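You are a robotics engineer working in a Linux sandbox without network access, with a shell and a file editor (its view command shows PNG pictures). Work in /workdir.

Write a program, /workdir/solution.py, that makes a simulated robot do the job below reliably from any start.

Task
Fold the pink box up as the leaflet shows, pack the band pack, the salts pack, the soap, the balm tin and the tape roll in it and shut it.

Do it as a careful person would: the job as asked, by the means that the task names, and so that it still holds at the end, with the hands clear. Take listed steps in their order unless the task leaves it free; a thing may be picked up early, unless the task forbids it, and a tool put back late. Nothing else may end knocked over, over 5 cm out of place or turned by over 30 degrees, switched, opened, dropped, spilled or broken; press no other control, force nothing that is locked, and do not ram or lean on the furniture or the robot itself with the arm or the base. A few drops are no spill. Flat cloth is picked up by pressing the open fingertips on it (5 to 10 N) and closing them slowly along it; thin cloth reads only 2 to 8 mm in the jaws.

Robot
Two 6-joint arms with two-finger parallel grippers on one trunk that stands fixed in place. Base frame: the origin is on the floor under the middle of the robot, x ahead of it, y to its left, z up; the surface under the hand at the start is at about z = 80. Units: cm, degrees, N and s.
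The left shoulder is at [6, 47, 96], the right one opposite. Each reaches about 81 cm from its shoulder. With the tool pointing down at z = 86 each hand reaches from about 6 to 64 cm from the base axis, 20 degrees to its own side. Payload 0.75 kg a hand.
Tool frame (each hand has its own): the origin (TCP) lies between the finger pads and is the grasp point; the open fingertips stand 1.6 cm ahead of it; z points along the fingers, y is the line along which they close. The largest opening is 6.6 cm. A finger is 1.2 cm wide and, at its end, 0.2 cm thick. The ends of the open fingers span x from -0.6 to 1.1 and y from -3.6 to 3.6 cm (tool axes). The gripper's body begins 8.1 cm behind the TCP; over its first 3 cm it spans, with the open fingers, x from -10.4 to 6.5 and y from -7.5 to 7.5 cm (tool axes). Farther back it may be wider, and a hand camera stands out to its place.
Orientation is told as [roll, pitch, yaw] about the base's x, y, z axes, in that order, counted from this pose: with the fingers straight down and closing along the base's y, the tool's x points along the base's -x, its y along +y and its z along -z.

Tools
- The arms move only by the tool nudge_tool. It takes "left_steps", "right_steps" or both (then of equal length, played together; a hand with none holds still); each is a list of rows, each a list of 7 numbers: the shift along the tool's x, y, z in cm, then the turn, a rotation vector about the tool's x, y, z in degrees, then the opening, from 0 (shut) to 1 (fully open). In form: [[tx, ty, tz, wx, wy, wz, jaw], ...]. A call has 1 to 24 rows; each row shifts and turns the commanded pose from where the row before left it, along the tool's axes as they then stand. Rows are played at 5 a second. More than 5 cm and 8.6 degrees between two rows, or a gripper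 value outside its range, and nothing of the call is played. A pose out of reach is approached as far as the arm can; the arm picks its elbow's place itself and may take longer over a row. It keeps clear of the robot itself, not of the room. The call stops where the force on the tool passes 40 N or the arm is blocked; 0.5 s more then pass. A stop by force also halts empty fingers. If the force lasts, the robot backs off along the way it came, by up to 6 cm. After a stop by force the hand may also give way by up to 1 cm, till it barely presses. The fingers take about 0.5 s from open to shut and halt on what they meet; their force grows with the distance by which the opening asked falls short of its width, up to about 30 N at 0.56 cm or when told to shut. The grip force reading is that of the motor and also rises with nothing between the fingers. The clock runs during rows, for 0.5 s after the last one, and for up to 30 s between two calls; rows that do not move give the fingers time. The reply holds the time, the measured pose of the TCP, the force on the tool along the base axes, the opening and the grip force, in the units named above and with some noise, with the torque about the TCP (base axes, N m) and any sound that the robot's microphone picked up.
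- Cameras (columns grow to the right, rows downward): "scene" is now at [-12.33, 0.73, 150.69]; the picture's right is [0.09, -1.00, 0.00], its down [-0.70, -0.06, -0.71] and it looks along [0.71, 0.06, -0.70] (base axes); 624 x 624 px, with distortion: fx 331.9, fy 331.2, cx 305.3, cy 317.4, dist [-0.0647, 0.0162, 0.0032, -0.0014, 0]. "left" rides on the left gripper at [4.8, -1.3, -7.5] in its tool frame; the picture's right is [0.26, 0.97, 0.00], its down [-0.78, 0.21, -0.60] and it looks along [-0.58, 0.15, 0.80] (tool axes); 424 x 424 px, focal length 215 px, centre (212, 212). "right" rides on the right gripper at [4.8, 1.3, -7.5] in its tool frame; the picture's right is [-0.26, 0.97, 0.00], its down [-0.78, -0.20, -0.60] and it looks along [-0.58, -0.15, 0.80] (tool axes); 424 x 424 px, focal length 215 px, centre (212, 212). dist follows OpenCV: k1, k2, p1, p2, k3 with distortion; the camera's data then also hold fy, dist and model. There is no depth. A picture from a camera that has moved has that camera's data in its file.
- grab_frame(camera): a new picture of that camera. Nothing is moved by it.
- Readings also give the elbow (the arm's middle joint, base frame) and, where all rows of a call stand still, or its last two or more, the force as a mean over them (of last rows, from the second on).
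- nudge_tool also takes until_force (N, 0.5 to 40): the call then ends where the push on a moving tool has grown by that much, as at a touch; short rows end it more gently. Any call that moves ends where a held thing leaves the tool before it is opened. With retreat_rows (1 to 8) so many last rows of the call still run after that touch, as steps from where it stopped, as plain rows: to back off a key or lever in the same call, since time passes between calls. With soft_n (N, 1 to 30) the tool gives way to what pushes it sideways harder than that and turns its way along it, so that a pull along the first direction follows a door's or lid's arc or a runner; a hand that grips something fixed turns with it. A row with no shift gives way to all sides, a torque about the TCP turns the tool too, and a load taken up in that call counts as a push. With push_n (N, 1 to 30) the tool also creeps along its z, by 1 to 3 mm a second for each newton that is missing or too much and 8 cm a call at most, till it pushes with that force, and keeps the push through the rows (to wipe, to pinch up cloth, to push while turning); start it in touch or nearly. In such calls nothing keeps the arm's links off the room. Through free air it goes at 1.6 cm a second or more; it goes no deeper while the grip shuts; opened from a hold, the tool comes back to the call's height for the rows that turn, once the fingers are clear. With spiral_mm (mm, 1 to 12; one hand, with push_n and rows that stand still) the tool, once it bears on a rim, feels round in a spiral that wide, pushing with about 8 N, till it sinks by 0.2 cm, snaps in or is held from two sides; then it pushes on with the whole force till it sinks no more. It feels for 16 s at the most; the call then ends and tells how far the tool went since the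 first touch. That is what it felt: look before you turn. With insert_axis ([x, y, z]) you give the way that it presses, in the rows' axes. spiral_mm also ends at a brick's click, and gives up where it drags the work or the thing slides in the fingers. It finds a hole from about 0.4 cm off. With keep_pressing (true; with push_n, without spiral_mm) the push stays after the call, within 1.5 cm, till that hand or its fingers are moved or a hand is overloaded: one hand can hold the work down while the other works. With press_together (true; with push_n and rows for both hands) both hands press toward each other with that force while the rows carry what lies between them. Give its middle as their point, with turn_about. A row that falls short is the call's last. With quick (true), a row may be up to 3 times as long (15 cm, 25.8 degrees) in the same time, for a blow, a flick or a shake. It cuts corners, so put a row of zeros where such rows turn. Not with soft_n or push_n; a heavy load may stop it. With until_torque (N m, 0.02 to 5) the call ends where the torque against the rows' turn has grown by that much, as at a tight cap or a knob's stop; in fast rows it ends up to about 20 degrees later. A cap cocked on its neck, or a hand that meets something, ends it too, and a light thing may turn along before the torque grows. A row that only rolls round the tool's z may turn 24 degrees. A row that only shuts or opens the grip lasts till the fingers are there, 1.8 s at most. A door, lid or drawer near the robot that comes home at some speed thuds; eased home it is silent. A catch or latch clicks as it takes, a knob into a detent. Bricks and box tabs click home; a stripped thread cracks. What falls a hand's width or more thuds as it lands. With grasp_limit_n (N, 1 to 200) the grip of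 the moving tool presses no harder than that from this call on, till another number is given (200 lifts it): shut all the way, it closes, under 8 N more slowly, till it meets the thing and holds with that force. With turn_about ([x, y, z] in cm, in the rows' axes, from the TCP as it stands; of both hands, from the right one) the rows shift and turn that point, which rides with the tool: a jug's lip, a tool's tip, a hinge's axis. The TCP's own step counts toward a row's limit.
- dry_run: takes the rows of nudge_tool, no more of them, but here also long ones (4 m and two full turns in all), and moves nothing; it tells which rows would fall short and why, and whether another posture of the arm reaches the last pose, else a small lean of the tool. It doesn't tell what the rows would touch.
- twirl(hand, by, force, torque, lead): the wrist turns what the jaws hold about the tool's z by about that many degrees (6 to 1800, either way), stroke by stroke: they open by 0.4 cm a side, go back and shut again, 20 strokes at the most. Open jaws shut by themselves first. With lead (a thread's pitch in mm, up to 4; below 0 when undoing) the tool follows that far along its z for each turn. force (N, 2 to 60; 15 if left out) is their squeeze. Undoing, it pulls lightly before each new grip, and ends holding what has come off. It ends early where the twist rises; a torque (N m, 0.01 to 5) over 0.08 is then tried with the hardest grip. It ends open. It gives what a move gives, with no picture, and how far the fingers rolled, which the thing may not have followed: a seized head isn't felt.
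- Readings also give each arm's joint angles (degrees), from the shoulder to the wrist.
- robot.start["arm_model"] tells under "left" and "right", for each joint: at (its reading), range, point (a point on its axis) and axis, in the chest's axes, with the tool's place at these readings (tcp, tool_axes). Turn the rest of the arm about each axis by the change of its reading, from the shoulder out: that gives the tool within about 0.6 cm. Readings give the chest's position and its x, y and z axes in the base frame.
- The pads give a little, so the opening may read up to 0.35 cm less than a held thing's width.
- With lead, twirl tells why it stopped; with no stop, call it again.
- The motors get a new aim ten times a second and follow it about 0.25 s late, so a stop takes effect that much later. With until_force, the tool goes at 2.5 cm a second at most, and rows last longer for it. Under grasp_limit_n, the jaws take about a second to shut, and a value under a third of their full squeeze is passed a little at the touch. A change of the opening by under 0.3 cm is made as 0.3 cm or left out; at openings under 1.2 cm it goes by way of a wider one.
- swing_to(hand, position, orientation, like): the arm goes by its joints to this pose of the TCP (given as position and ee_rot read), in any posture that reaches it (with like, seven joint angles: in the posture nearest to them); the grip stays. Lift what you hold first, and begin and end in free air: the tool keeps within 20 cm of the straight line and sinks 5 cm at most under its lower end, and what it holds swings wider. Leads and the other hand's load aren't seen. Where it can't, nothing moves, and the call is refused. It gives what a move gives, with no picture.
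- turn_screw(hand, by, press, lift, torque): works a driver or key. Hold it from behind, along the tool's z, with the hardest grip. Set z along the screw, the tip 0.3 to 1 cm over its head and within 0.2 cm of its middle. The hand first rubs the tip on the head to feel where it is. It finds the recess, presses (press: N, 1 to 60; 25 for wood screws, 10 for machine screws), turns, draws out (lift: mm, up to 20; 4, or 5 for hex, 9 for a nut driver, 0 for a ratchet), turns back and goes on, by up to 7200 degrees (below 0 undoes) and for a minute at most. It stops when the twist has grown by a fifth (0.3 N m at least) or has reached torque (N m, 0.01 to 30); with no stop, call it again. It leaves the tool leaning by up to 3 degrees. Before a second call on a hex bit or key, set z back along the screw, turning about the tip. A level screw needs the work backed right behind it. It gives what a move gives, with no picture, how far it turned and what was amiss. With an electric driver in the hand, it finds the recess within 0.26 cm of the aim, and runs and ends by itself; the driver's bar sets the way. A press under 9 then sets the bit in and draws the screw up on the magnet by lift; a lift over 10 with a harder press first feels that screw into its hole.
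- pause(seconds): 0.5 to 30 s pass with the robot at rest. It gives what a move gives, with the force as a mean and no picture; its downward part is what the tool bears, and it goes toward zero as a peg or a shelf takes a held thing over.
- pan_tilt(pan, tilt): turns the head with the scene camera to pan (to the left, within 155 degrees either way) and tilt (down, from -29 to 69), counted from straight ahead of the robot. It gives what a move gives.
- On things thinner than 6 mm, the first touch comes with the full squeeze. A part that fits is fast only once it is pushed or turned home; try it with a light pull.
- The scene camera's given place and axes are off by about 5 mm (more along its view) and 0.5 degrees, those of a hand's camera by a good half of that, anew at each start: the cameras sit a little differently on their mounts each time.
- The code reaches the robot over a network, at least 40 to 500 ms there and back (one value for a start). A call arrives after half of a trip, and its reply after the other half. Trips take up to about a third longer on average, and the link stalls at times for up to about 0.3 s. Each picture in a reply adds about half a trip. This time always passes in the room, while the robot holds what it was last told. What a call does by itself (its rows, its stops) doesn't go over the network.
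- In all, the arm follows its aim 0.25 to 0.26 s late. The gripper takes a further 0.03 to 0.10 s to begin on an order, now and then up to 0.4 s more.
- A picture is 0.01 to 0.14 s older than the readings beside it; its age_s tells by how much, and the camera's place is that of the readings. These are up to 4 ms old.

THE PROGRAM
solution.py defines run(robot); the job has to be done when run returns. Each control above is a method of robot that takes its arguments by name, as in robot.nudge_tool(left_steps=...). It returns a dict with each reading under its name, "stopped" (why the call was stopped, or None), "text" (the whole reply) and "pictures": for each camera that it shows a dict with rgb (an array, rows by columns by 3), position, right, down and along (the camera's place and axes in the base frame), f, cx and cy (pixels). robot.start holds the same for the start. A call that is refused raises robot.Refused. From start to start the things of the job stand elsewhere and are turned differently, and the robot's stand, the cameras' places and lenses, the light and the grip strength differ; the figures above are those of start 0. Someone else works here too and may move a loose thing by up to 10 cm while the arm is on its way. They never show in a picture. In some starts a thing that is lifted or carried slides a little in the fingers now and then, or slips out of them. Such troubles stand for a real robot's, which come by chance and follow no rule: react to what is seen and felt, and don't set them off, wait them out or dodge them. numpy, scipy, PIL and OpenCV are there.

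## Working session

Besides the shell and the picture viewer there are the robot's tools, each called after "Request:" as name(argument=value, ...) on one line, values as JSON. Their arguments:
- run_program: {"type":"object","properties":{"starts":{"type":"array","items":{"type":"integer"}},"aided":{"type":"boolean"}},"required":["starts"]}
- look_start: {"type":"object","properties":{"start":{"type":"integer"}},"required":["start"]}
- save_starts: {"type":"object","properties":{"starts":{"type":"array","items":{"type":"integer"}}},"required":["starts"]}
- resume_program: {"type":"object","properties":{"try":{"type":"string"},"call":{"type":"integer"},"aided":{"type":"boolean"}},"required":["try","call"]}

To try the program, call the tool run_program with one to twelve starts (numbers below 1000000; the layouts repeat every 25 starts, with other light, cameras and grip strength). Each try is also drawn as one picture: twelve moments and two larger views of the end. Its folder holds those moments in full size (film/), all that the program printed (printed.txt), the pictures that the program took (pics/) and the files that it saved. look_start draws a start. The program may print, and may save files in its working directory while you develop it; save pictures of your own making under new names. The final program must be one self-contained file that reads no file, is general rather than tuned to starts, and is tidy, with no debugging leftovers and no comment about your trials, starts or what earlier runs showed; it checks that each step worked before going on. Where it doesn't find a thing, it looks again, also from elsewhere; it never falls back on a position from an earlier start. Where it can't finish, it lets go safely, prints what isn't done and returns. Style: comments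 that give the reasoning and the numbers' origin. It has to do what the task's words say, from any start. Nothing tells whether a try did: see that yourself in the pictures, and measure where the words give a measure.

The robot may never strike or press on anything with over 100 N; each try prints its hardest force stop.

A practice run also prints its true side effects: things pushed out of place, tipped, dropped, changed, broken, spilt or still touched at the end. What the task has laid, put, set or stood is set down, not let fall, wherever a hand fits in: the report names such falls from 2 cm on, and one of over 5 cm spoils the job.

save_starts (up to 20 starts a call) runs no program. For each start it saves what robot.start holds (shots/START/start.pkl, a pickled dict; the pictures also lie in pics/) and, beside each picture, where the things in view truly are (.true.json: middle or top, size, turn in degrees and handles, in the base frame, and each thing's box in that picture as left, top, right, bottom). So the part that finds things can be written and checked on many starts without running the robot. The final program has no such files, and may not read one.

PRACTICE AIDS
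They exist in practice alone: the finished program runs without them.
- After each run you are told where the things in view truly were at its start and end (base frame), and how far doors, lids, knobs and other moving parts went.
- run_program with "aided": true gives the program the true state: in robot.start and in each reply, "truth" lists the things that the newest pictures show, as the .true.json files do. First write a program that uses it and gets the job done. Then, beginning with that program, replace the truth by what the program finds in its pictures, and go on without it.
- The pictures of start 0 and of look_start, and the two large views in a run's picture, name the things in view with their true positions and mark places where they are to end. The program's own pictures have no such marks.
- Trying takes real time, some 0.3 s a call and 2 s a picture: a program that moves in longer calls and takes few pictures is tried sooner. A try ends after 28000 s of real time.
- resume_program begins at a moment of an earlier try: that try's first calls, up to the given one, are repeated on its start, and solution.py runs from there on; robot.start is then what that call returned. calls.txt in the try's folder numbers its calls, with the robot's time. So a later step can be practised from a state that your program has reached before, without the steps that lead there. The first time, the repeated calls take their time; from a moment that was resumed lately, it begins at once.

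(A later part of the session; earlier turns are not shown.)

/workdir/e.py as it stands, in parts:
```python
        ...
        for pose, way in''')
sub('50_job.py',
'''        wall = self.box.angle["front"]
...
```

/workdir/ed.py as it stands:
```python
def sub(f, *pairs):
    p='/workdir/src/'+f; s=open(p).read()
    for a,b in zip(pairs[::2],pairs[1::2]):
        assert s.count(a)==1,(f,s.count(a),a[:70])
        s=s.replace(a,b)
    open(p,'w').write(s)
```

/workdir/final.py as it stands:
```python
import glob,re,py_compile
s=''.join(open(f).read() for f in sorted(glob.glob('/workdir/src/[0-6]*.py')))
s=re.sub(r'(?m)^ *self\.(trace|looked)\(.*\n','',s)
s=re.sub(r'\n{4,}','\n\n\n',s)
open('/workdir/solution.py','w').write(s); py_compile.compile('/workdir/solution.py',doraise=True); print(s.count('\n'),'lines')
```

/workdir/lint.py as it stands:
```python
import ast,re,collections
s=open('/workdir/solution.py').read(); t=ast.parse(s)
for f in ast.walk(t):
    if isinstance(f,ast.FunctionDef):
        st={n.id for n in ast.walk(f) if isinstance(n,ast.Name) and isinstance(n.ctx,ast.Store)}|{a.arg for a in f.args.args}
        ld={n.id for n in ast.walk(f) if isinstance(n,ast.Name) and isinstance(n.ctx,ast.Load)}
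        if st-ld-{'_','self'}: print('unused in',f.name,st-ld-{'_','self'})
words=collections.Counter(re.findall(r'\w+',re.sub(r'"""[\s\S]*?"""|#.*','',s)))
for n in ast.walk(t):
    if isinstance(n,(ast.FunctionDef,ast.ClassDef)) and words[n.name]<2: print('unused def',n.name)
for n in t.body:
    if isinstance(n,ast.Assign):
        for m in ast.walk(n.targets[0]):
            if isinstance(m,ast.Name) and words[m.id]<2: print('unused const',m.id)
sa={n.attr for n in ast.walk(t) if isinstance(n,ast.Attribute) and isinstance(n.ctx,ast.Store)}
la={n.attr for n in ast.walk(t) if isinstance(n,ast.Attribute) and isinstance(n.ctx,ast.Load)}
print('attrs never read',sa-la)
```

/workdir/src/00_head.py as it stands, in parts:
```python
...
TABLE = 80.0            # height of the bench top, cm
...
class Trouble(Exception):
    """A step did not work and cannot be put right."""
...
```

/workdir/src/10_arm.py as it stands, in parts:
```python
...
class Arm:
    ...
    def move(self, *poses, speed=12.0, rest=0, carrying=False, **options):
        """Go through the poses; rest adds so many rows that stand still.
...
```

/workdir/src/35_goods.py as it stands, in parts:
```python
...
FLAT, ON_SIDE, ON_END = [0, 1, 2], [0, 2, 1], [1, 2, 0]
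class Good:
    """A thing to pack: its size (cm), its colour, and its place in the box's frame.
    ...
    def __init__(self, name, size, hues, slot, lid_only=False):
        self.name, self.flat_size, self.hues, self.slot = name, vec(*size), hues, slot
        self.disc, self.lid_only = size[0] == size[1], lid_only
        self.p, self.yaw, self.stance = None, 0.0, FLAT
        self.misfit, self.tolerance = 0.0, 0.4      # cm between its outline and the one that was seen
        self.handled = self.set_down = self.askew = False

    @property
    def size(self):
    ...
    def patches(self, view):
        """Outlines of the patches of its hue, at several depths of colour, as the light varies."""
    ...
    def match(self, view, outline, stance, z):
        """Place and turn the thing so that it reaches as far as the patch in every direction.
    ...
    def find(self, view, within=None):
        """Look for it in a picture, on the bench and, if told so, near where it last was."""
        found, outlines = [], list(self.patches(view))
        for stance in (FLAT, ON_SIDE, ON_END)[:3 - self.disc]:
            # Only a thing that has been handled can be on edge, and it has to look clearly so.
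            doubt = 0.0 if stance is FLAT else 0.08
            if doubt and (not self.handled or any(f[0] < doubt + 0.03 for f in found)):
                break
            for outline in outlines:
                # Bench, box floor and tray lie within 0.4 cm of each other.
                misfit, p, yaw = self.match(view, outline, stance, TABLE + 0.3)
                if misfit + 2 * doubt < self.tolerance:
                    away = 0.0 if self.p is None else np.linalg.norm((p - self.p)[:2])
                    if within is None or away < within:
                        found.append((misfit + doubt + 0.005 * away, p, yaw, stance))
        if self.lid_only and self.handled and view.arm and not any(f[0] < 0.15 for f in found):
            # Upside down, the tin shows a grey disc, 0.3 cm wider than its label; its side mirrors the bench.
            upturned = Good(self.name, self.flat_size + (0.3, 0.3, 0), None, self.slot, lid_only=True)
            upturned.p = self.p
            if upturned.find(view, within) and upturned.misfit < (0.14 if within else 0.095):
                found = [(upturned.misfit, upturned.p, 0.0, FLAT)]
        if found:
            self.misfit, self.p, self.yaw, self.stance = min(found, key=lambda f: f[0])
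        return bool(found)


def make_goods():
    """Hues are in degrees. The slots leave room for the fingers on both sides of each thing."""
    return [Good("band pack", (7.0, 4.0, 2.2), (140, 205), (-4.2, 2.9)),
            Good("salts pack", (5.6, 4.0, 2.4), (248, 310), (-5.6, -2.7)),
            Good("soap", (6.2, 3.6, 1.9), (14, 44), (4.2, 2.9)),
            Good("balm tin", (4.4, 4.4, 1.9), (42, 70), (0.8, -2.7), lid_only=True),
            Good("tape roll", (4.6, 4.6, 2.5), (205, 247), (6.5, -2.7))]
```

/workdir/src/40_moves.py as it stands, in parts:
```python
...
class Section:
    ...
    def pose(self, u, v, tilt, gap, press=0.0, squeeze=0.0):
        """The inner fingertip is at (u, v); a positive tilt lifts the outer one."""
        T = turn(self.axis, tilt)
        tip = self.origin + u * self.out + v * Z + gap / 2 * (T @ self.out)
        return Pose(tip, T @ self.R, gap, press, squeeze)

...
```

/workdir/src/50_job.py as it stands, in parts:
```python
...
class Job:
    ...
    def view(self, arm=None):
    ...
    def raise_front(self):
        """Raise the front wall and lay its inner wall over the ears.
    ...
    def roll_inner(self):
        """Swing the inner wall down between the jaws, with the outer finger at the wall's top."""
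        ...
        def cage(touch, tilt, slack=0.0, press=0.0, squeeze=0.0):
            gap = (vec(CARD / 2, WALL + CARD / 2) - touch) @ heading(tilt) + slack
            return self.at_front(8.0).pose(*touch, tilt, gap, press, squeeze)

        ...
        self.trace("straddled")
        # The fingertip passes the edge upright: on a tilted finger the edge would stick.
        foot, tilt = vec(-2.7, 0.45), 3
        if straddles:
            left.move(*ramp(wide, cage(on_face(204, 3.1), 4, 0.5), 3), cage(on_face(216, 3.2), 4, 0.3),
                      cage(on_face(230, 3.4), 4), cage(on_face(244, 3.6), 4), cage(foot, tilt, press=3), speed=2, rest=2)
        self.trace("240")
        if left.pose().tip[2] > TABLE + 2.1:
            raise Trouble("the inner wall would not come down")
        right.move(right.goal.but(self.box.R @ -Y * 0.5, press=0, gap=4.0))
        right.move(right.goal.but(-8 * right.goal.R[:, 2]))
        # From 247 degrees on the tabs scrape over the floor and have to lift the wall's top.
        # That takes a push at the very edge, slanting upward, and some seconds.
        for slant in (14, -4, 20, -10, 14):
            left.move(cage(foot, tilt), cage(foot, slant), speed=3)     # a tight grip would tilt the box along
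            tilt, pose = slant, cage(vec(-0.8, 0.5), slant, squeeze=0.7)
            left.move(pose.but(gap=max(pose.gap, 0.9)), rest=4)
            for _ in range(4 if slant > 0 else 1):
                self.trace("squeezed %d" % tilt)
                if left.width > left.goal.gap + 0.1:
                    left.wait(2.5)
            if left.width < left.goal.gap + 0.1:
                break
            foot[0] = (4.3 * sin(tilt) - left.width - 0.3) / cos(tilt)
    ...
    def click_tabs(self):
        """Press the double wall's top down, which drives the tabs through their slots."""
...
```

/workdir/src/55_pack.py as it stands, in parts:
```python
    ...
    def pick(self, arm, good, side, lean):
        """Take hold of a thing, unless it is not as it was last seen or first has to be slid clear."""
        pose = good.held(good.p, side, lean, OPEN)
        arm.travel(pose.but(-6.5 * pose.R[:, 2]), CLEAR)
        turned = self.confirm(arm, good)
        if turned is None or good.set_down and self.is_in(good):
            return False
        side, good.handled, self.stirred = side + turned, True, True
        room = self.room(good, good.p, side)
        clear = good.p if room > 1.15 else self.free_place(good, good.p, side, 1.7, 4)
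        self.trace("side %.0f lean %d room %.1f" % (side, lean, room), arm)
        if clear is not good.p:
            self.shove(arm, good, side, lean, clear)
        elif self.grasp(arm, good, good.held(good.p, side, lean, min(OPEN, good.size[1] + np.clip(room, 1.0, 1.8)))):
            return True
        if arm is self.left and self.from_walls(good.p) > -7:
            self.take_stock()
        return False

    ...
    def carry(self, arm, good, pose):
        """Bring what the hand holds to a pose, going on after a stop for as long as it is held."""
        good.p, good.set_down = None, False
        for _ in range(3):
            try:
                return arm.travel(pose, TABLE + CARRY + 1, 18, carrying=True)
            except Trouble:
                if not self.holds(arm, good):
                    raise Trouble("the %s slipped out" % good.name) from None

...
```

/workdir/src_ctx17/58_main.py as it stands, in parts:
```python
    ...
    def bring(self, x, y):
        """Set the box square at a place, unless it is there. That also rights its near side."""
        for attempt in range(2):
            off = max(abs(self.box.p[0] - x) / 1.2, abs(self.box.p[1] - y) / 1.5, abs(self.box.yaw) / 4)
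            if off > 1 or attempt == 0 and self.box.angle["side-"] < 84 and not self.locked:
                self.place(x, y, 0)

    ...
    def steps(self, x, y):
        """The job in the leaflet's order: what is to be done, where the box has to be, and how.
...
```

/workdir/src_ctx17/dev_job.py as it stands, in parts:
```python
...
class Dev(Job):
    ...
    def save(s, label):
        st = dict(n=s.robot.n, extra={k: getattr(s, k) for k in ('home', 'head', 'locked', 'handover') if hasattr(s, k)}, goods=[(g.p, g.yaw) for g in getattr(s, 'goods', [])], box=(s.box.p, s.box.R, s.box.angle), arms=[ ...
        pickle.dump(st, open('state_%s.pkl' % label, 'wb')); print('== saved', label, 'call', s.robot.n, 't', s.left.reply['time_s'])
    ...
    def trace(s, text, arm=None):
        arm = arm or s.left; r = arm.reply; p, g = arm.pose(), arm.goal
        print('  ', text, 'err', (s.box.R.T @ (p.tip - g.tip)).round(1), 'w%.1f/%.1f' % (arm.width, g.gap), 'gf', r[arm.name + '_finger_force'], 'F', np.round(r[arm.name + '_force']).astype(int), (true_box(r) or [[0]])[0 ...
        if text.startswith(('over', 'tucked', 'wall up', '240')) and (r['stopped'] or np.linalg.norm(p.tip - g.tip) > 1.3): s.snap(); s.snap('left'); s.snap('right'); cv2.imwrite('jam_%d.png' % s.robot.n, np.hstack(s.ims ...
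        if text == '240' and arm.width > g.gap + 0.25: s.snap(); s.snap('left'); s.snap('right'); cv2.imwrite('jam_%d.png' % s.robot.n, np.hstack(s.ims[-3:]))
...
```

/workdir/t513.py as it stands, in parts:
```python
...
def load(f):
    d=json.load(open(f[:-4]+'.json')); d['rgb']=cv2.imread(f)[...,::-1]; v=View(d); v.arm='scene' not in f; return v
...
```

```bash
cd /workdir; python3 - <<'E'
from ed import sub
sub('35_goods.py', '''        self.handled = self.set_down = self.askew = False
''', '''        self.handled = self.set_down = self.askew = False
        self.trail = []                             # places where it was picked up or carried over
''', '''        if self.lid_only and self.handled and view.arm and not any(f[0] < 0.15 for f in found):
            # Upside down, the tin shows a grey disc, 0.3 cm wider than its label; its side mirrors the bench.
            upturned = Good(self.name, self.flat_size + (0.3, 0.3, 0), None, self.slot, lid_only=True)
            upturned.p = self.p
            if upturned.find(view, within) and upturned.misfit < (0.14 if within else 0.095):
                found = [(upturned.misfit, upturned.p, 0.0, FLAT)]
        if found:
            self.misfit, self.p, self.yaw, self.stance = min(found, key=lambda f: f[0])
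        return bool(found)
''', '''        if self.lid_only and self.handled and view.arm and not any(f[0] < 0.15 for f in found):
            found = self.upturned(view, within) or found + self.edge_on(view)
        if found:
            self.misfit, self.p, self.yaw, self.stance = min(found, key=lambda f: f[0])
        return bool(found)

    def upturned(self, view, within):
        """Upside down, the tin shows a grey disc, 0.3 cm wider than its label; its side mirrors the bench."""
        base = Good(self.name, self.flat_size + (0.3, 0.3, 0), None, self.slot, lid_only=True)
        base.p = self.p
        seen = base.find(view, within) and base.misfit < (0.14 if within else 0.095)
        return [(base.misfit, base.p, 0.0, FLAT)] * int(seen)

    def edge_on(self, view):
        """On edge, the tin may show a grey streak only. As other things do too, that is the last resort."""
        if self.stance is FLAT and self.tolerance < 0.5:
            return []
        rim = Rim(self.name, self.flat_size, None, self.slot)
        fits = (rim.match(view, outline, ON_SIDE, TABLE + 0.3) for outline in rim.patches(view))
        return [(misfit + 0.1, p, yaw, ON_SIDE) for misfit, p, yaw in fits
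                if misfit < 0.21 and any(np.linalg.norm((p - place)[:2]) < 8 for place in self.trail)]


class Rim(Good):
    """The upper third of a standing tin's rim, which mirrors the ceiling."""

    def corners(self, stance):
        points = super().corners(stance)
        return points[points[:, 2] > 0.8 * points[:, 2].max()]
''')
sub('55_pack.py', '''        side, good.handled, self.stirred = side + turned, True, True
''', '''        side, good.handled, self.stirred = side + turned, True, True
        good.trail.append(good.p)
''', '''        good.p, good.set_down = None, False
''', '''        good.trail.extend(np.linspace(good.p, pose.tip, 12))
        good.p, good.set_down = None, False
''')
sub('35_goods.py', 'upper third of', 'top quarter of')
sub('50_job.py', '''            raise Trouble("the inner wall would not come down")
''', '''            raise Trouble("the inner wall would not come down")
        # Squeezed till its tabs bear on the floor, the wall cannot spring back while the hand tilts.
        left.move(cage(foot, tilt, press=3, squeeze=0.8), rest=3)
        self.trace("presqueezed")
''', '''            left.move(cage(foot, tilt), cage(foot, slant), speed=3)     # a tight grip would tilt the box along
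''', '''            # A tight grip would tilt the box along, and a rising fingertip would take the edge up with it.
            left.move(cage(foot, tilt, press=3), cage(foot, slant, press=3), speed=3)
            self.trace("tilted")
''')
E
cat > src/x29.py <<'E'
def script(J):
    J.load(); steps = J.steps(*J.home)
    J.bring(*steps[6][1]); J.raise_front(); J.save('raised'); J.roll_inner(); J.click_tabs(); print('LOCKED')
E
sh mk.sh x29
```

```text
(no output)
```

Request:
resume_program(try="109_start518", call=332, aided=true)

```text
start 518: the program ran to its end; ended at 719 s after 72 calls; force stops 0; side effects: none; picture: runs/110_start518/film.png
truly, at the start (base frame, cm): pink box middle [45.0, 18.4, 80.1], turned 6.0 degrees; band pack middle [34.2, -12.8, 81.5], turned 10.0 degrees; pink box inside top [45.0, 18.5, 80.3], turned 6.0 degrees; salts pack middle [34.9, -20.2, 81.6], turned 3.0 degrees; soap middle [35.9, -27.4, 81.3], turned 9.0 degrees; balm tin middle [44.4, -15.1, 81.3], turned 7.0 degrees; tape roll middle [45.4, -23.5, 81.6], turned 7.0 degrees; pink box left front ear middle [32.6, 6.3, 80.1], turned to -0.0 degrees (shut 90.0, open 0.0); pink box left side middle [31.5, 17.0, 80.1], turned to 0.0 degrees (shut 90.0, open 0.0); pink box front wall middle [46.1, 7.8, 80.1], turned to -0.0 degrees (shut 90.0, open 0.0); pink box wall top middle [46.3, 5.0, 80.1], turned to -0.0 degrees (shut 90.0, open 0.0); pink box inner wall middle [46.6, 2.3, 80.1], turned to -0.0 degrees (shut 90.0, open 0.0); pink box left back ear middle [30.5, 27.6, 80.1], turned to 0.0 degrees (shut 90.0, open 0.0); dark goods tray middle [39.7, -19.7, 80.5], turned 7.0 degrees; pink box back wall middle [44.0, 28.9, 80.1], turned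 to -0.0 degrees (shut 90.0, open 0.0); pink box right front ear middle [59.6, 9.0, 80.1], turned to -0.0 degrees (shut 90.0, open 0.0)
truly, at the end (base frame, cm): pink box middle [40.0, 23.4, 80.2], turned 1.0 degrees; band pack middle [34.2, -12.8, 81.5], turned 10.0 degrees; pink box inside top [40.0, 23.6, 80.3], turned 1.0 degrees; salts pack middle [34.9, -20.2, 81.6], turned 3.0 degrees; soap middle [35.9, -27.4, 81.3], turned 9.0 degrees; balm tin middle [44.4, -15.1, 81.3], turned 7.0 degrees; tape roll middle [45.4, -23.5, 81.6], turned 7.0 degrees; pink box wall top middle [40.2, 15.5, 85.0], turned to 91.2 degrees (shut 90.0, open 0.0); pink box inner wall middle [40.2, 15.9, 82.6], turned to 88.0 degrees (shut 90.0, open 0.0); pink box front wall middle [40.2, 15.2, 82.6], turned to 89.4 degrees (shut 90.0, open 0.0); pink box right side middle [51.2, 23.7, 82.6], turned to 90.2 degrees (shut 90.0, open 0.0); pink box left side middle [28.9, 23.1, 82.6], turned to 90.2 degrees (shut 90.0, open 0.0); pink box right back ear middle [48.3, 32.3, 82.6], turned to 72.0 degrees (shut 90.0, open 0.0); pink box left back ear middle [31.3, 31.8, 82.6], turned to 72.0 degrees (shut 90.0, open 0.0); pink box back wall middle [39.8, 34.0, 80.2], turned to -0.1 degrees (shut 90.0, open 0.0); middle bench drawer middle [50.0, 20.0, 66.8], slid to 0.0 (shut 0.0, open 36.0)
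truly, parts that move: pink box left front ear turns from 90 (shut) to 0 (open) degrees: -0 at the start, -56.2 to 146.7 on the way, 89.6 at the end; pink box left side turns from 90 (shut) to 0 (open) degrees: 0 at the start, 0 to 153.9 on the way, 90.2 at the end; pink box front wall turns from 90 (shut) to 0 (open) degrees: -0 at the start, -0.4 to 90.6 on the way, 89.4 at the end; pink box wall top turns from 90 (shut) to 0 (open) degrees: -0 at the start, -0 to 141.5 on the way, 91.2 at the end; pink box inner wall turns from 90 (shut) to 0 (open) degrees: -0 at the start, -1.3 to 102.1 on the way, 88 at the end; pink box left back ear turns from 90 (shut) to 0 (open) degrees: 0 at the start, -56.2 to 136.4 on the way, 72 at the end; pink box back wall turns from 90 (shut) to 0 (open) degrees: -0 at the start, -0.9 to 0.1 on the way, -0.1 at the end; pink box right front ear turns from 90 (shut) to 0 (open) degrees: -0 at the start, -50.5 to 144.3 on the way, 87.2 at the end
```

```bash
cd /workdir; cat runs/110_start518/printed.txt | cut -c1-200 | grep -v '^ *$'
```

```text
loaded /workdir/runs/109_start518/state_front.pkl 0.1400000000000084
look 336 l s171/243 h69/99 box [39.3 26.4] 0.7 ([-0.3  0. ]) side-=84 | ERR top=6 frontE+=-11
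look 344 l s199/251 h57/87 box [39.6 23.2] 1.4 ([-0.3  0. ]) side-=90 | ERR frontE-=-10 top=6 frontE+=-11
look 347 l s197/232 h90/110 box [39.7 23.2] 1.5 ([-0.2  0. ]) front=44 side+=90 side-=89 | ERR frontE-=-9
   sync r
look 357 r s190/213 h82/87 box [39.7 23.2] 1.4 ([-0.2 -0. ])  | ERR top=6 frontE-=-9
look 360 r s186/222 h25/28 box [39.7 23.2] 1.4 ([-0.3 -0. ])  | ERR frontE-=-9
   wall up 85 err [ 0.3 -0.4 -0.8] w3.7/3.7 gf 0.9 F [ -9 -19   2] [40.0, 23.2] frontE-=89 front=86
   wall up 93 err [ 0.3 -0.3 -0.8] w3.8/3.7 gf 3.6 F [-11 -25   4] [40.0, 23.3] frontE-=90 front=90
   half over err [ 0.4 -0.1  0.4] w2.9/2.8 gf 2.3 F [ 2 -3 13] [40.1, 23.5] frontE-=90 top=98 front=90 inner=6
== saved raised call 371 t 638.3
   straddled err [-0.1 -0.  -0. ] w5.9/5.9 gf 0.1 F [ 2 -1  6] [40.1, 23.6] frontE-=90 top=98 front=90 inner=9
   STOP 379 stopped in row 9 (right hand): the held thing left the tool; the commanded pose is now the measured one
   240 err [-0.1 -0.2  0.4] w3.0/3.1 gf 3.8 F [ 6 -5  8] [40.4, 23.4] frontE-=90 inner=56 front=90 top=99
   presqueezed err [-0.1 -0.2  0.4] w2.6/3.1 gf 18.9 F [ 3 -4 12] [40.3, 23.5] frontE-=90 inner=62 front=89 top=97
   tilted err [-0.2  0.2  0.2] w3.4/3.9 gf 16.6 F [12 -7  3] [40.0, 23.4] inner=61 front=90 top=96 frontE-=90
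   squeezed 14 err [ 0.  -0.   0.5] w2.0/2.0 gf 17.9 F [-8  4  6] [40.1, 22.8] inner=102 front=91 top=70 frontE-=92
   squeezed 14 err [ 0.  -0.   0.5] w2.0/2.0 gf 17.9 F [-8  4  6] [40.1, 22.8] inner=102 front=91 top=70 frontE-=92
   squeezed 14 err [ 0.  -0.   0.5] w2.0/2.0 gf 17.9 F [-8  4  6] [40.1, 22.8] inner=102 front=91 top=70 frontE-=92
   squeezed 14 err [ 0.  -0.   0.5] w2.0/2.0 gf 17.9 F [-8  4  6] [40.1, 22.8] inner=102 front=91 top=70 frontE-=92
   SOUND 387 heard: click, click
   upright err [0.  0.1 0.2] w0.8/1.0 gf 31.3 F [-12   8   2] [40.0, 23.4] front=90 inner=101 frontE-=90
   sync r
   sync l
look 401 l s244/300 h165/210 box [39.7 23.5] 1.7 ([-0.3  0.1]) front=89 | ERR 
   top pressed err [0.  0.1 0.2] w6.6/6.6 gf 0.0 F [ 4 -3 24] [40.0, 23.4] top=91 inner=88
LOCKED
```

```bash
cd /workdir && python3 final.py; python3 lint.py; wc solution.py; sed -n 1,140p solution.py
```

```text
2204 lines
unused def run
attrs never read set()
  2204  14733 112580 solution.py
"""Fold the pink mailer box as its leaflet shows, pack five goods in it and shut it.

The blank is modelled as stiff panels on creases. The model is fitted to the pictures of the
head and of a hand, which tells where the box is, how far each crease is folded and where the
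hand truly is. The left hand folds, with one fingertip holding the card down; the right one
holds up the front wall, backs the box and fetches goods that the left one cannot reach.
Every step is checked in a new picture, and is repeated if it has not worked.

Units are cm, degrees and N, and places are in the base frame, unless a comment says otherwise.
"""
import math
import re

import cv2
import numpy as np
from scipy.spatial.transform import Rotation

TABLE = 80.0            # height of the bench top, cm
OPEN = 6.6              # largest opening of the jaws, cm
TIP = np.array([0.3, 0.0, 1.6])         # midway between the fingertips, in tool axes
DOWN = np.diag([-1.0, 1.0, -1.0])       # tool axes at orientation [0, 0, 0]
X, Y, Z = np.eye(3)


class Trouble(Exception):
    """A step did not work and cannot be put right."""


# ---------------------------------------------------------------- geometry

def rot(v):
    """Rotation matrix of a rotation vector in radians."""
    a = math.sqrt(v[0] * v[0] + v[1] * v[1] + v[2] * v[2])
    if a < 1e-12:
        return np.eye(3)
    x, y, z = v[0] / a, v[1] / a, v[2] / a
    c, s = math.cos(a), math.sin(a)
    k = 1 - c
    return np.array([[c + x * x * k, x * y * k - z * s, x * z * k + y * s],
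                     [x * y * k + z * s, c + y * y * k, y * z * k - x * s],
                     [x * z * k - y * s, y * z * k + x * s, c + z * z * k]])


def turn(axis, degrees):
    return rot(unit(axis) * math.radians(degrees))


def rotvec(R):
    return Rotation.from_matrix(R).as_rotvec()


def unit(v):
    v = np.asarray(v, float)
    return v / np.linalg.norm(v)


def orthonormal(R):
    u, _, vt = np.linalg.svd(R)
    return u @ vt


def wrap(degrees, period=360.0):
    return (degrees + period / 2) % period - period / 2


def vec(*values):
    return np.array(values, float)


# ---------------------------------------------------------------- the arms

HAND = 21.7                     # cm from the wrist to the fingertips
MOVING = [0, 1, 3, 4, 5, 6]     # the third of the seven listed joints is rigid
STIFFNESS = 100 * vec(140, 280, 240, 30, 50, 20)     # N cm a radian, from pressing on the bench


class Chain:
    """Kinematics of one arm, from robot.start["arm_model"]."""

    def __init__(self, model, chest):
        self.at = np.radians(np.array(model["at"])[MOVING])
        self.range = np.radians(np.array(model["range"])[MOVING])
        self.point = np.array(model["point"])[MOVING] + chest
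        self.axis = np.array([unit(model["axis"][j]) for j in MOVING])
        self.tcp = np.array(model["tcp"]) + chest
        self.R = orthonormal(np.array(model["tool_axes"]).T)
        self.shoulder, elbow, wrist = self.point[[1, 2, 4]]
        self.length = np.linalg.norm(elbow - self.shoulder) + np.linalg.norm(wrist - elbow)
        self.wrist = (wrist - self.tcp) @ self.R        # in tool axes

    def forward(self, q):
        """TCP, tool axes, joint axes and joint places at the joint angles q."""
        R, t = np.eye(3), np.zeros(3)
        axes, points = [], []
        for a, p, d in zip(self.axis, self.point, q - self.at):
            axes.append(R @ a)
            points.append(R @ p + t)
            step = rot(a * d)
            R, t = R @ step, R @ (p - step @ p) + t
        return R @ self.tcp + t, R @ self.R, np.array(axes), np.array(points)

    def inverse(self, p, R, q):
        """Joint angles near q for a pose, and by how much they miss it (cm)."""
        q = q.copy()
        for _ in range(40):
            p1, R1, axes, points = self.forward(q)
            # A turn counts with the 20 cm from the wrist to the TCP.
            miss = np.r_[p - p1, 20 * rotvec(R @ R1.T)]
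            if np.abs(miss).max() < 2e-3:
                break
            J = np.vstack([np.cross(axes, p1 - points).T, 20 * axes.T])
            d = np.linalg.solve(J.T @ J + 0.3 * np.eye(6), J.T @ miss)
            q = np.clip(q + d * min(1, 0.4 / (np.abs(d).max() + 1e-12)), *self.range.T)
        return q, float(np.linalg.norm(miss))


class Pose:
    """The place of the point midway between the fingertips, the tool's axes, the opening (cm).

    press (N) is the push down on the bench; squeeze (cm) is how far the opening that is
    asked for falls short of the true one.
    """

    def __init__(self, tip, R, gap, press=0.0, squeeze=0.0):
        self.tip, self.R, self.gap = np.array(tip, float), R, gap
        self.press, self.squeeze = press, squeeze

    def but(self, shift=0.0, **changes):
        other = Pose(**dict(vars(self), **changes))
        other.tip += shift
        return other

    def turned(self, pivot, axis, degrees):
        T = turn(axis, degrees)
        return self.but(tip=pivot + T @ (self.tip - pivot), R=T @ self.R)

    def toward(self, other, f):
        blend = {k: (1 - f) * v + f * getattr(other, k) for k, v in vars(self).items()}
        return Pose(**dict(blend, R=rot(f * rotvec(other.R @ self.R.T)) @ self.R))
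```

Request:
run_program(starts=[522,523,524,525,526,527,528,529,530,531,532,533])

```text
start 522: the program ran to its end; ended at 1613 s after 746 calls; force stops 1, the hardest at 40 N; side effects: none; picture: runs/111_start522/film.png
truly, at the start (base frame, cm): pink box middle [40.1, 24.0, 80.1], turned 11.0 degrees; band pack middle [43.1, -4.3, 81.5], turned -89.0 degrees; pink box inside top [40.1, 24.2, 80.3], turned 11.0 degrees; salts pack middle [35.7, -3.9, 81.6], turned -96.0 degrees; soap middle [28.4, -3.7, 81.3], turned -90.0 degrees; balm tin middle [39.3, -14.0, 81.3], turned -92.0 degrees; tape roll middle [30.8, -13.7, 81.6], turned -92.0 degrees; pink box left side middle [26.7, 21.4, 80.1], turned to 0.0 degrees (shut 90.0, open 0.0); pink box back wall middle [38.1, 34.4, 80.1], turned to -0.0 degrees (shut 90.0, open 0.0); pink box front wall middle [42.1, 13.6, 80.1], turned to -0.0 degrees (shut 90.0, open 0.0); dark goods tray middle [35.5, -8.6, 80.5], turned -92.0 degrees; pink box left back ear middle [24.7, 31.8, 80.1], turned to 0.0 degrees (shut 90.0, open 0.0); pink box left front ear middle [28.8, 10.8, 80.1], turned to -0.0 degrees (shut 90.0, open 0.0); pink box wall top middle [42.7, 10.8, 80.1], turned to -0.0 degrees (shut 90.0, open 0.0); pink box inner wall middle [43.2, 8.2, 80.1], turned to -0.0 degrees (shut 90.0, open 0.0); pink box right side middle [53.5, 26.6, 80.1], turned to 0.0 degrees (shut 90.0, open 0.0)
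truly, at the end (base frame, cm): pink box inside top [40.0, 20.3, 80.3], turned 0.0 degrees; pink box back wall middle [40.0, 28.3, 82.6], turned to 87.6 degrees (shut 90.0, open 0.0); pink box lid middle [40.0, 20.8, 84.9], turned to 93.5 degrees (shut 90.0, open 0.0); pink box left lid wing middle [29.6, 20.5, 83.0], turned to 97.9 degrees (shut 90.0, open 0.0); pink box left side middle [28.9, 20.1, 82.6], turned to 91.2 degrees (shut 90.0, open 0.0); pink box wall top middle [40.0, 12.2, 85.0], turned to 93.7 degrees (shut 90.0, open 0.0); pink box right side middle [51.2, 20.1, 82.6], turned to 89.7 degrees (shut 90.0, open 0.0); pink box lid flap middle [40.0, 13.1, 82.7], turned to 86.2 degrees (shut 90.0, open 0.0); pink box inner wall middle [40.0, 12.6, 82.6], turned to 85.5 degrees (shut 90.0, open 0.0); pink box front wall middle [40.0, 11.9, 82.6], turned to 89.4 degrees (shut 90.0, open 0.0); middle bench drawer middle [45.0, 25.0, 66.8], slid to 0.0 (shut 0.0, open 36.0); strap ring middle [49.7, -24.5, 80.2], turned 0.0 degrees; clear key middle [53.1, -18.5, 85.9], slid to -0.0 (shut 0.0, open 0.2); start key middle [53.1, -14.5, 85.9], slid to -0.0 (shut 0.0, open 0.2); dark goods tray middle [35.5, -8.7, 80.5], turned -92.0 degrees; hold timer middle [52.5, -14.5, 82.9], turned -90.0 degrees
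truly, parts that move: pink box left side turns from 90 (shut) to 0 (open) degrees: 0 at the start, 0 to 151 on the way, 91.2 at the end; pink box back wall turns from 90 (shut) to 0 (open) degrees: -0 at the start, -1.3 to 90.7 on the way, 87.6 at the end; pink box front wall turns from 90 (shut) to 0 (open) degrees: -0 at the start, -0.1 to 90.5 on the way, 89.4 at the end; pink box left back ear turns from 90 (shut) to 0 (open) degrees: 0 at the start, -45.9 to 167.7 on the way, 91.4 at the end; pink box left front ear turns from 90 (shut) to 0 (open) degrees: -0 at the start, -46 to 150.8 on the way, 89.6 at the end; pink box wall top turns from 90 (shut) to 0 (open) degrees: -0 at the start, -0.1 to 133.5 on the way, 93.7 at the end; pink box inner wall turns from 90 (shut) to 0 (open) degrees: -0 at the start, -1.3 to 109.2 on the way, 85.5 at the end; pink box right side turns from 90 (shut) to 0 (open) degrees: 0 at the start, 0 to 154.2 on the way, 89.7 at the end
Trying to crease the front wall's top: the box has crept away.
The box is folded, packed and shut.

start 523: the program ran to its end; ended at 1553 s after 858 calls; force stops 0; side effects: none; picture: runs/111_start523/film.png
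truly, at the start (base frame, cm): pink box middle [41.4, 20.3, 80.1], turned -2.0 degrees; band pack middle [38.8, -27.5, 81.5], turned -176.0 degrees; pink box inside top [41.4, 20.5, 80.3], turned -2.0 degrees; salts pack middle [38.9, -20.1, 81.6], turned 177.0 degrees; soap middle [38.6, -12.8, 81.3], turned -177.0 degrees; balm tin middle [28.9, -24.3, 81.3], turned -179.0 degrees; tape roll middle [28.7, -15.8, 81.6], turned -179.0 degrees; pink box wall top middle [40.9, 6.9, 80.1], turned to -0.0 degrees (shut 90.0, open 0.0); pink box front wall middle [41.0, 9.7, 80.1], turned to -0.0 degrees (shut 90.0, open 0.0); pink box left front ear middle [27.4, 10.0, 80.1], turned to -0.0 degrees (shut 90.0, open 0.0); pink box inner wall middle [40.9, 4.2, 80.1], turned to -0.0 degrees (shut 90.0, open 0.0); pink box left side middle [27.8, 20.7, 80.1], turned to 0.0 degrees (shut 90.0, open 0.0); dark goods tray middle [34.1, -20.2, 80.5], turned -179.0 degrees; pink box right front ear middle [54.6, 9.1, 80.1], turned to -0.0 degrees (shut 90.0, open 0.0); start key middle [53.1, -14.5, 85.9], slid to -0.0 (shut 0.0, open 0.2); clear key middle [53.1, -18.5, 85.9], slid to -0.0 (shut 0.0, open 0.2)
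truly, at the end (base frame, cm): pink box inside top [40.1, 22.1, 80.3], turned 0.0 degrees; pink box back wall middle [40.1, 30.2, 82.6], turned to 87.7 degrees (shut 90.0, open 0.0); pink box lid middle [40.1, 22.6, 84.7], turned to 94.6 degrees (shut 90.0, open 0.0); pink box left side middle [29.0, 22.0, 82.6], turned to 91.5 degrees (shut 90.0, open 0.0); pink box wall top middle [40.0, 14.1, 85.0], turned to 91.9 degrees (shut 90.0, open 0.0); pink box right side middle [51.2, 21.8, 82.6], turned to 89.7 degrees (shut 90.0, open 0.0); pink box lid flap middle [40.0, 14.9, 82.4], turned to 85.1 degrees (shut 90.0, open 0.0); pink box inner wall middle [40.0, 14.5, 82.6], turned to 87.3 degrees (shut 90.0, open 0.0); pink box front wall middle [40.0, 13.7, 82.6], turned to 89.4 degrees (shut 90.0, open 0.0); dark goods tray middle [34.1, -20.2, 80.5], turned -179.0 degrees; middle bench drawer middle [45.0, 25.0, 66.8], slid to 0.0 (shut 0.0, open 36.0); strap ring middle [49.7, -24.5, 80.2], turned 0.0 degrees; clear key middle [53.1, -18.5, 85.9], slid to -0.0 (shut 0.0, open 0.2); start key middle [53.1, -14.5, 85.9], slid to -0.0 (shut 0.0, open 0.2); hold timer middle [52.5, -14.5, 82.9], turned -90.0 degrees; add key middle [53.1, -10.5, 85.9], slid to -0.0 (shut 0.0, open 0.2)
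truly, parts that move: pink box wall top turns from 90 (shut) to 0 (open) degrees: -0 at the start, -0 to 146.9 on the way, 91.9 at the end; pink box front wall turns from 90 (shut) to 0 (open) degrees: -0 at the start, -0.1 to 92.3 on the way, 89.4 at the end; pink box left front ear turns from 90 (shut) to 0 (open) degrees: -0 at the start, -48.7 to 146.3 on the way, 89.6 at the end; pink box inner wall turns from 90 (shut) to 0 (open) degrees: -0 at the start, -1.2 to 98.5 on the way, 87.3 at the end; pink box left side turns from 90 (shut) to 0 (open) degrees: 0 at the start, 0 to 151.6 on the way, 91.5 at the end; pink box right front ear turns from 90 (shut) to 0 (open) degrees: -0 at the start, -21 to 136.3 on the way, 82.7 at the end; start key slides from 0 (shut) to 2 (open) mm: -0 at the start, -0 to -0 on the way, -0 at the end; clear key slides from 0 (shut) to 2 (open) mm: -0 at the start, -0 to -0 on the way, -0 at the end
Trying to fold in the near ears: the box has crept away.
Trying to pack the goods: the soap slipped out.
The box is folded, packed and shut.

start 524: the program ran to its end; ended at 1384 s after 782 calls; force stops 1, the hardest at 47 N; side effects: none; picture: runs/111_start524/film.png
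truly, at the start (base frame, cm): pink box middle [51.8, 17.2, 80.1], turned 21.0 degrees; band pack middle [48.5, -9.4, 81.5], turned -87.0 degrees; pink box inside top [51.7, 17.4, 80.3], turned 21.0 degrees; salts pack middle [41.1, -9.2, 81.6], turned -94.0 degrees; soap middle [33.8, -9.3, 81.3], turned -88.0 degrees; balm tin middle [45.0, -19.2, 81.3], turned -90.0 degrees; tape roll middle [36.5, -19.2, 81.6], turned -90.0 degrees; pink box left side middle [39.1, 12.4, 80.1], turned to 0.0 degrees (shut 90.0, open 0.0); pink box left back ear middle [35.3, 22.3, 80.1], turned to 0.0 degrees (shut 90.0, open 0.0); pink box left front ear middle [42.9, 2.3, 80.1], turned to -0.0 degrees (shut 90.0, open 0.0); pink box left lid wing middle [32.6, 32.4, 80.1], turned to 0.0 degrees (shut 90.0, open 0.0); pink box back wall middle [48.0, 27.2, 80.1], turned to -0.0 degrees (shut 90.0, open 0.0); dark goods tray middle [41.0, -14.0, 80.5], turned -90.0 degrees; pink box front wall middle [55.6, 7.3, 80.1], turned to -0.0 degrees (shut 90.0, open 0.0); pink box wall top middle [56.6, 4.7, 80.1], turned to -0.0 degrees (shut 90.0, open 0.0); pink box lid middle [44.4, 36.6, 80.1], turned to 0.0 degrees (shut 90.0, open 0.0)
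truly, at the end (base frame, cm): pink box inside top [40.5, 22.1, 80.3], turned 1.0 degrees; pink box back wall middle [40.4, 30.2, 82.6], turned to 87.7 degrees (shut 90.0, open 0.0); pink box lid middle [40.5, 22.6, 84.7], turned to 94.7 degrees (shut 90.0, open 0.0); pink box left side middle [29.4, 21.8, 82.6], turned to 91.5 degrees (shut 90.0, open 0.0); pink box wall top middle [40.6, 14.1, 85.0], turned to 92.2 degrees (shut 90.0, open 0.0); pink box right side middle [51.7, 22.1, 82.6], turned to 89.7 degrees (shut 90.0, open 0.0); pink box lid flap middle [40.6, 14.9, 82.4], turned to 85.0 degrees (shut 90.0, open 0.0); pink box inner wall middle [40.6, 14.5, 82.6], turned to 87.0 degrees (shut 90.0, open 0.0); pink box front wall middle [40.6, 13.8, 82.6], turned to 89.4 degrees (shut 90.0, open 0.0); dark goods tray middle [41.1, -14.2, 80.5], turned -90.0 degrees; clear key middle [58.1, -23.5, 85.9], slid to -0.0 (shut 0.0, open 0.2); strap ring middle [54.7, -29.5, 80.2], turned 0.0 degrees; middle bench drawer middle [50.0, 20.0, 66.8], slid to 0.0 (shut 0.0, open 36.0); start key middle [58.1, -19.5, 85.9], slid to -0.0 (shut 0.0, open 0.2); hold timer middle [57.5, -19.5, 82.9], turned -90.0 degrees; add key middle [58.1, -15.5, 85.9], slid to -0.0 (shut 0.0, open 0.2)
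truly, parts that move: pink box left side turns from 90 (shut) to 0 (open) degrees: 0 at the start, 0 to 150.5 on the way, 91.5 at the end; pink box left back ear turns from 90 (shut) to 0 (open) degrees: 0 at the start, -44 to 168.5 on the way, 90.6 at the end; pink box left front ear turns from 90 (shut) to 0 (open) degrees: -0 at the start, -44 to 150.7 on the way, 89.6 at the end; pink box left lid wing turns from 90 (shut) to 0 (open) degrees: 0 at the start, 0 to 165.9 on the way, 96.7 at the end; pink box back wall turns from 90 (shut) to 0 (open) degrees: -0 at the start, -0.8 to 90.7 on the way, 87.7 at the end; pink box front wall turns from 90 (shut) to 0 (open) degrees: -0 at the start, -0.1 to 90.7 on the way, 89.4 at the end; pink box wall top turns from 90 (shut) to 0 (open) degrees: -0 at the start, -0 to 146.9 on the way, 92.2 at the end; pink box lid turns from 90 (shut) to 0 (open) degrees: 0 at the start, -1.9 to 94.7 on the way, 94.7 at the end
Trying to crease the front wall's top: the box has crept away.
The box is folded, packed and shut.

start 525: the program ran to its end; ended at 1545 s after 768 calls; force stops 0; side effects: none; picture: runs/111_start525/film.png
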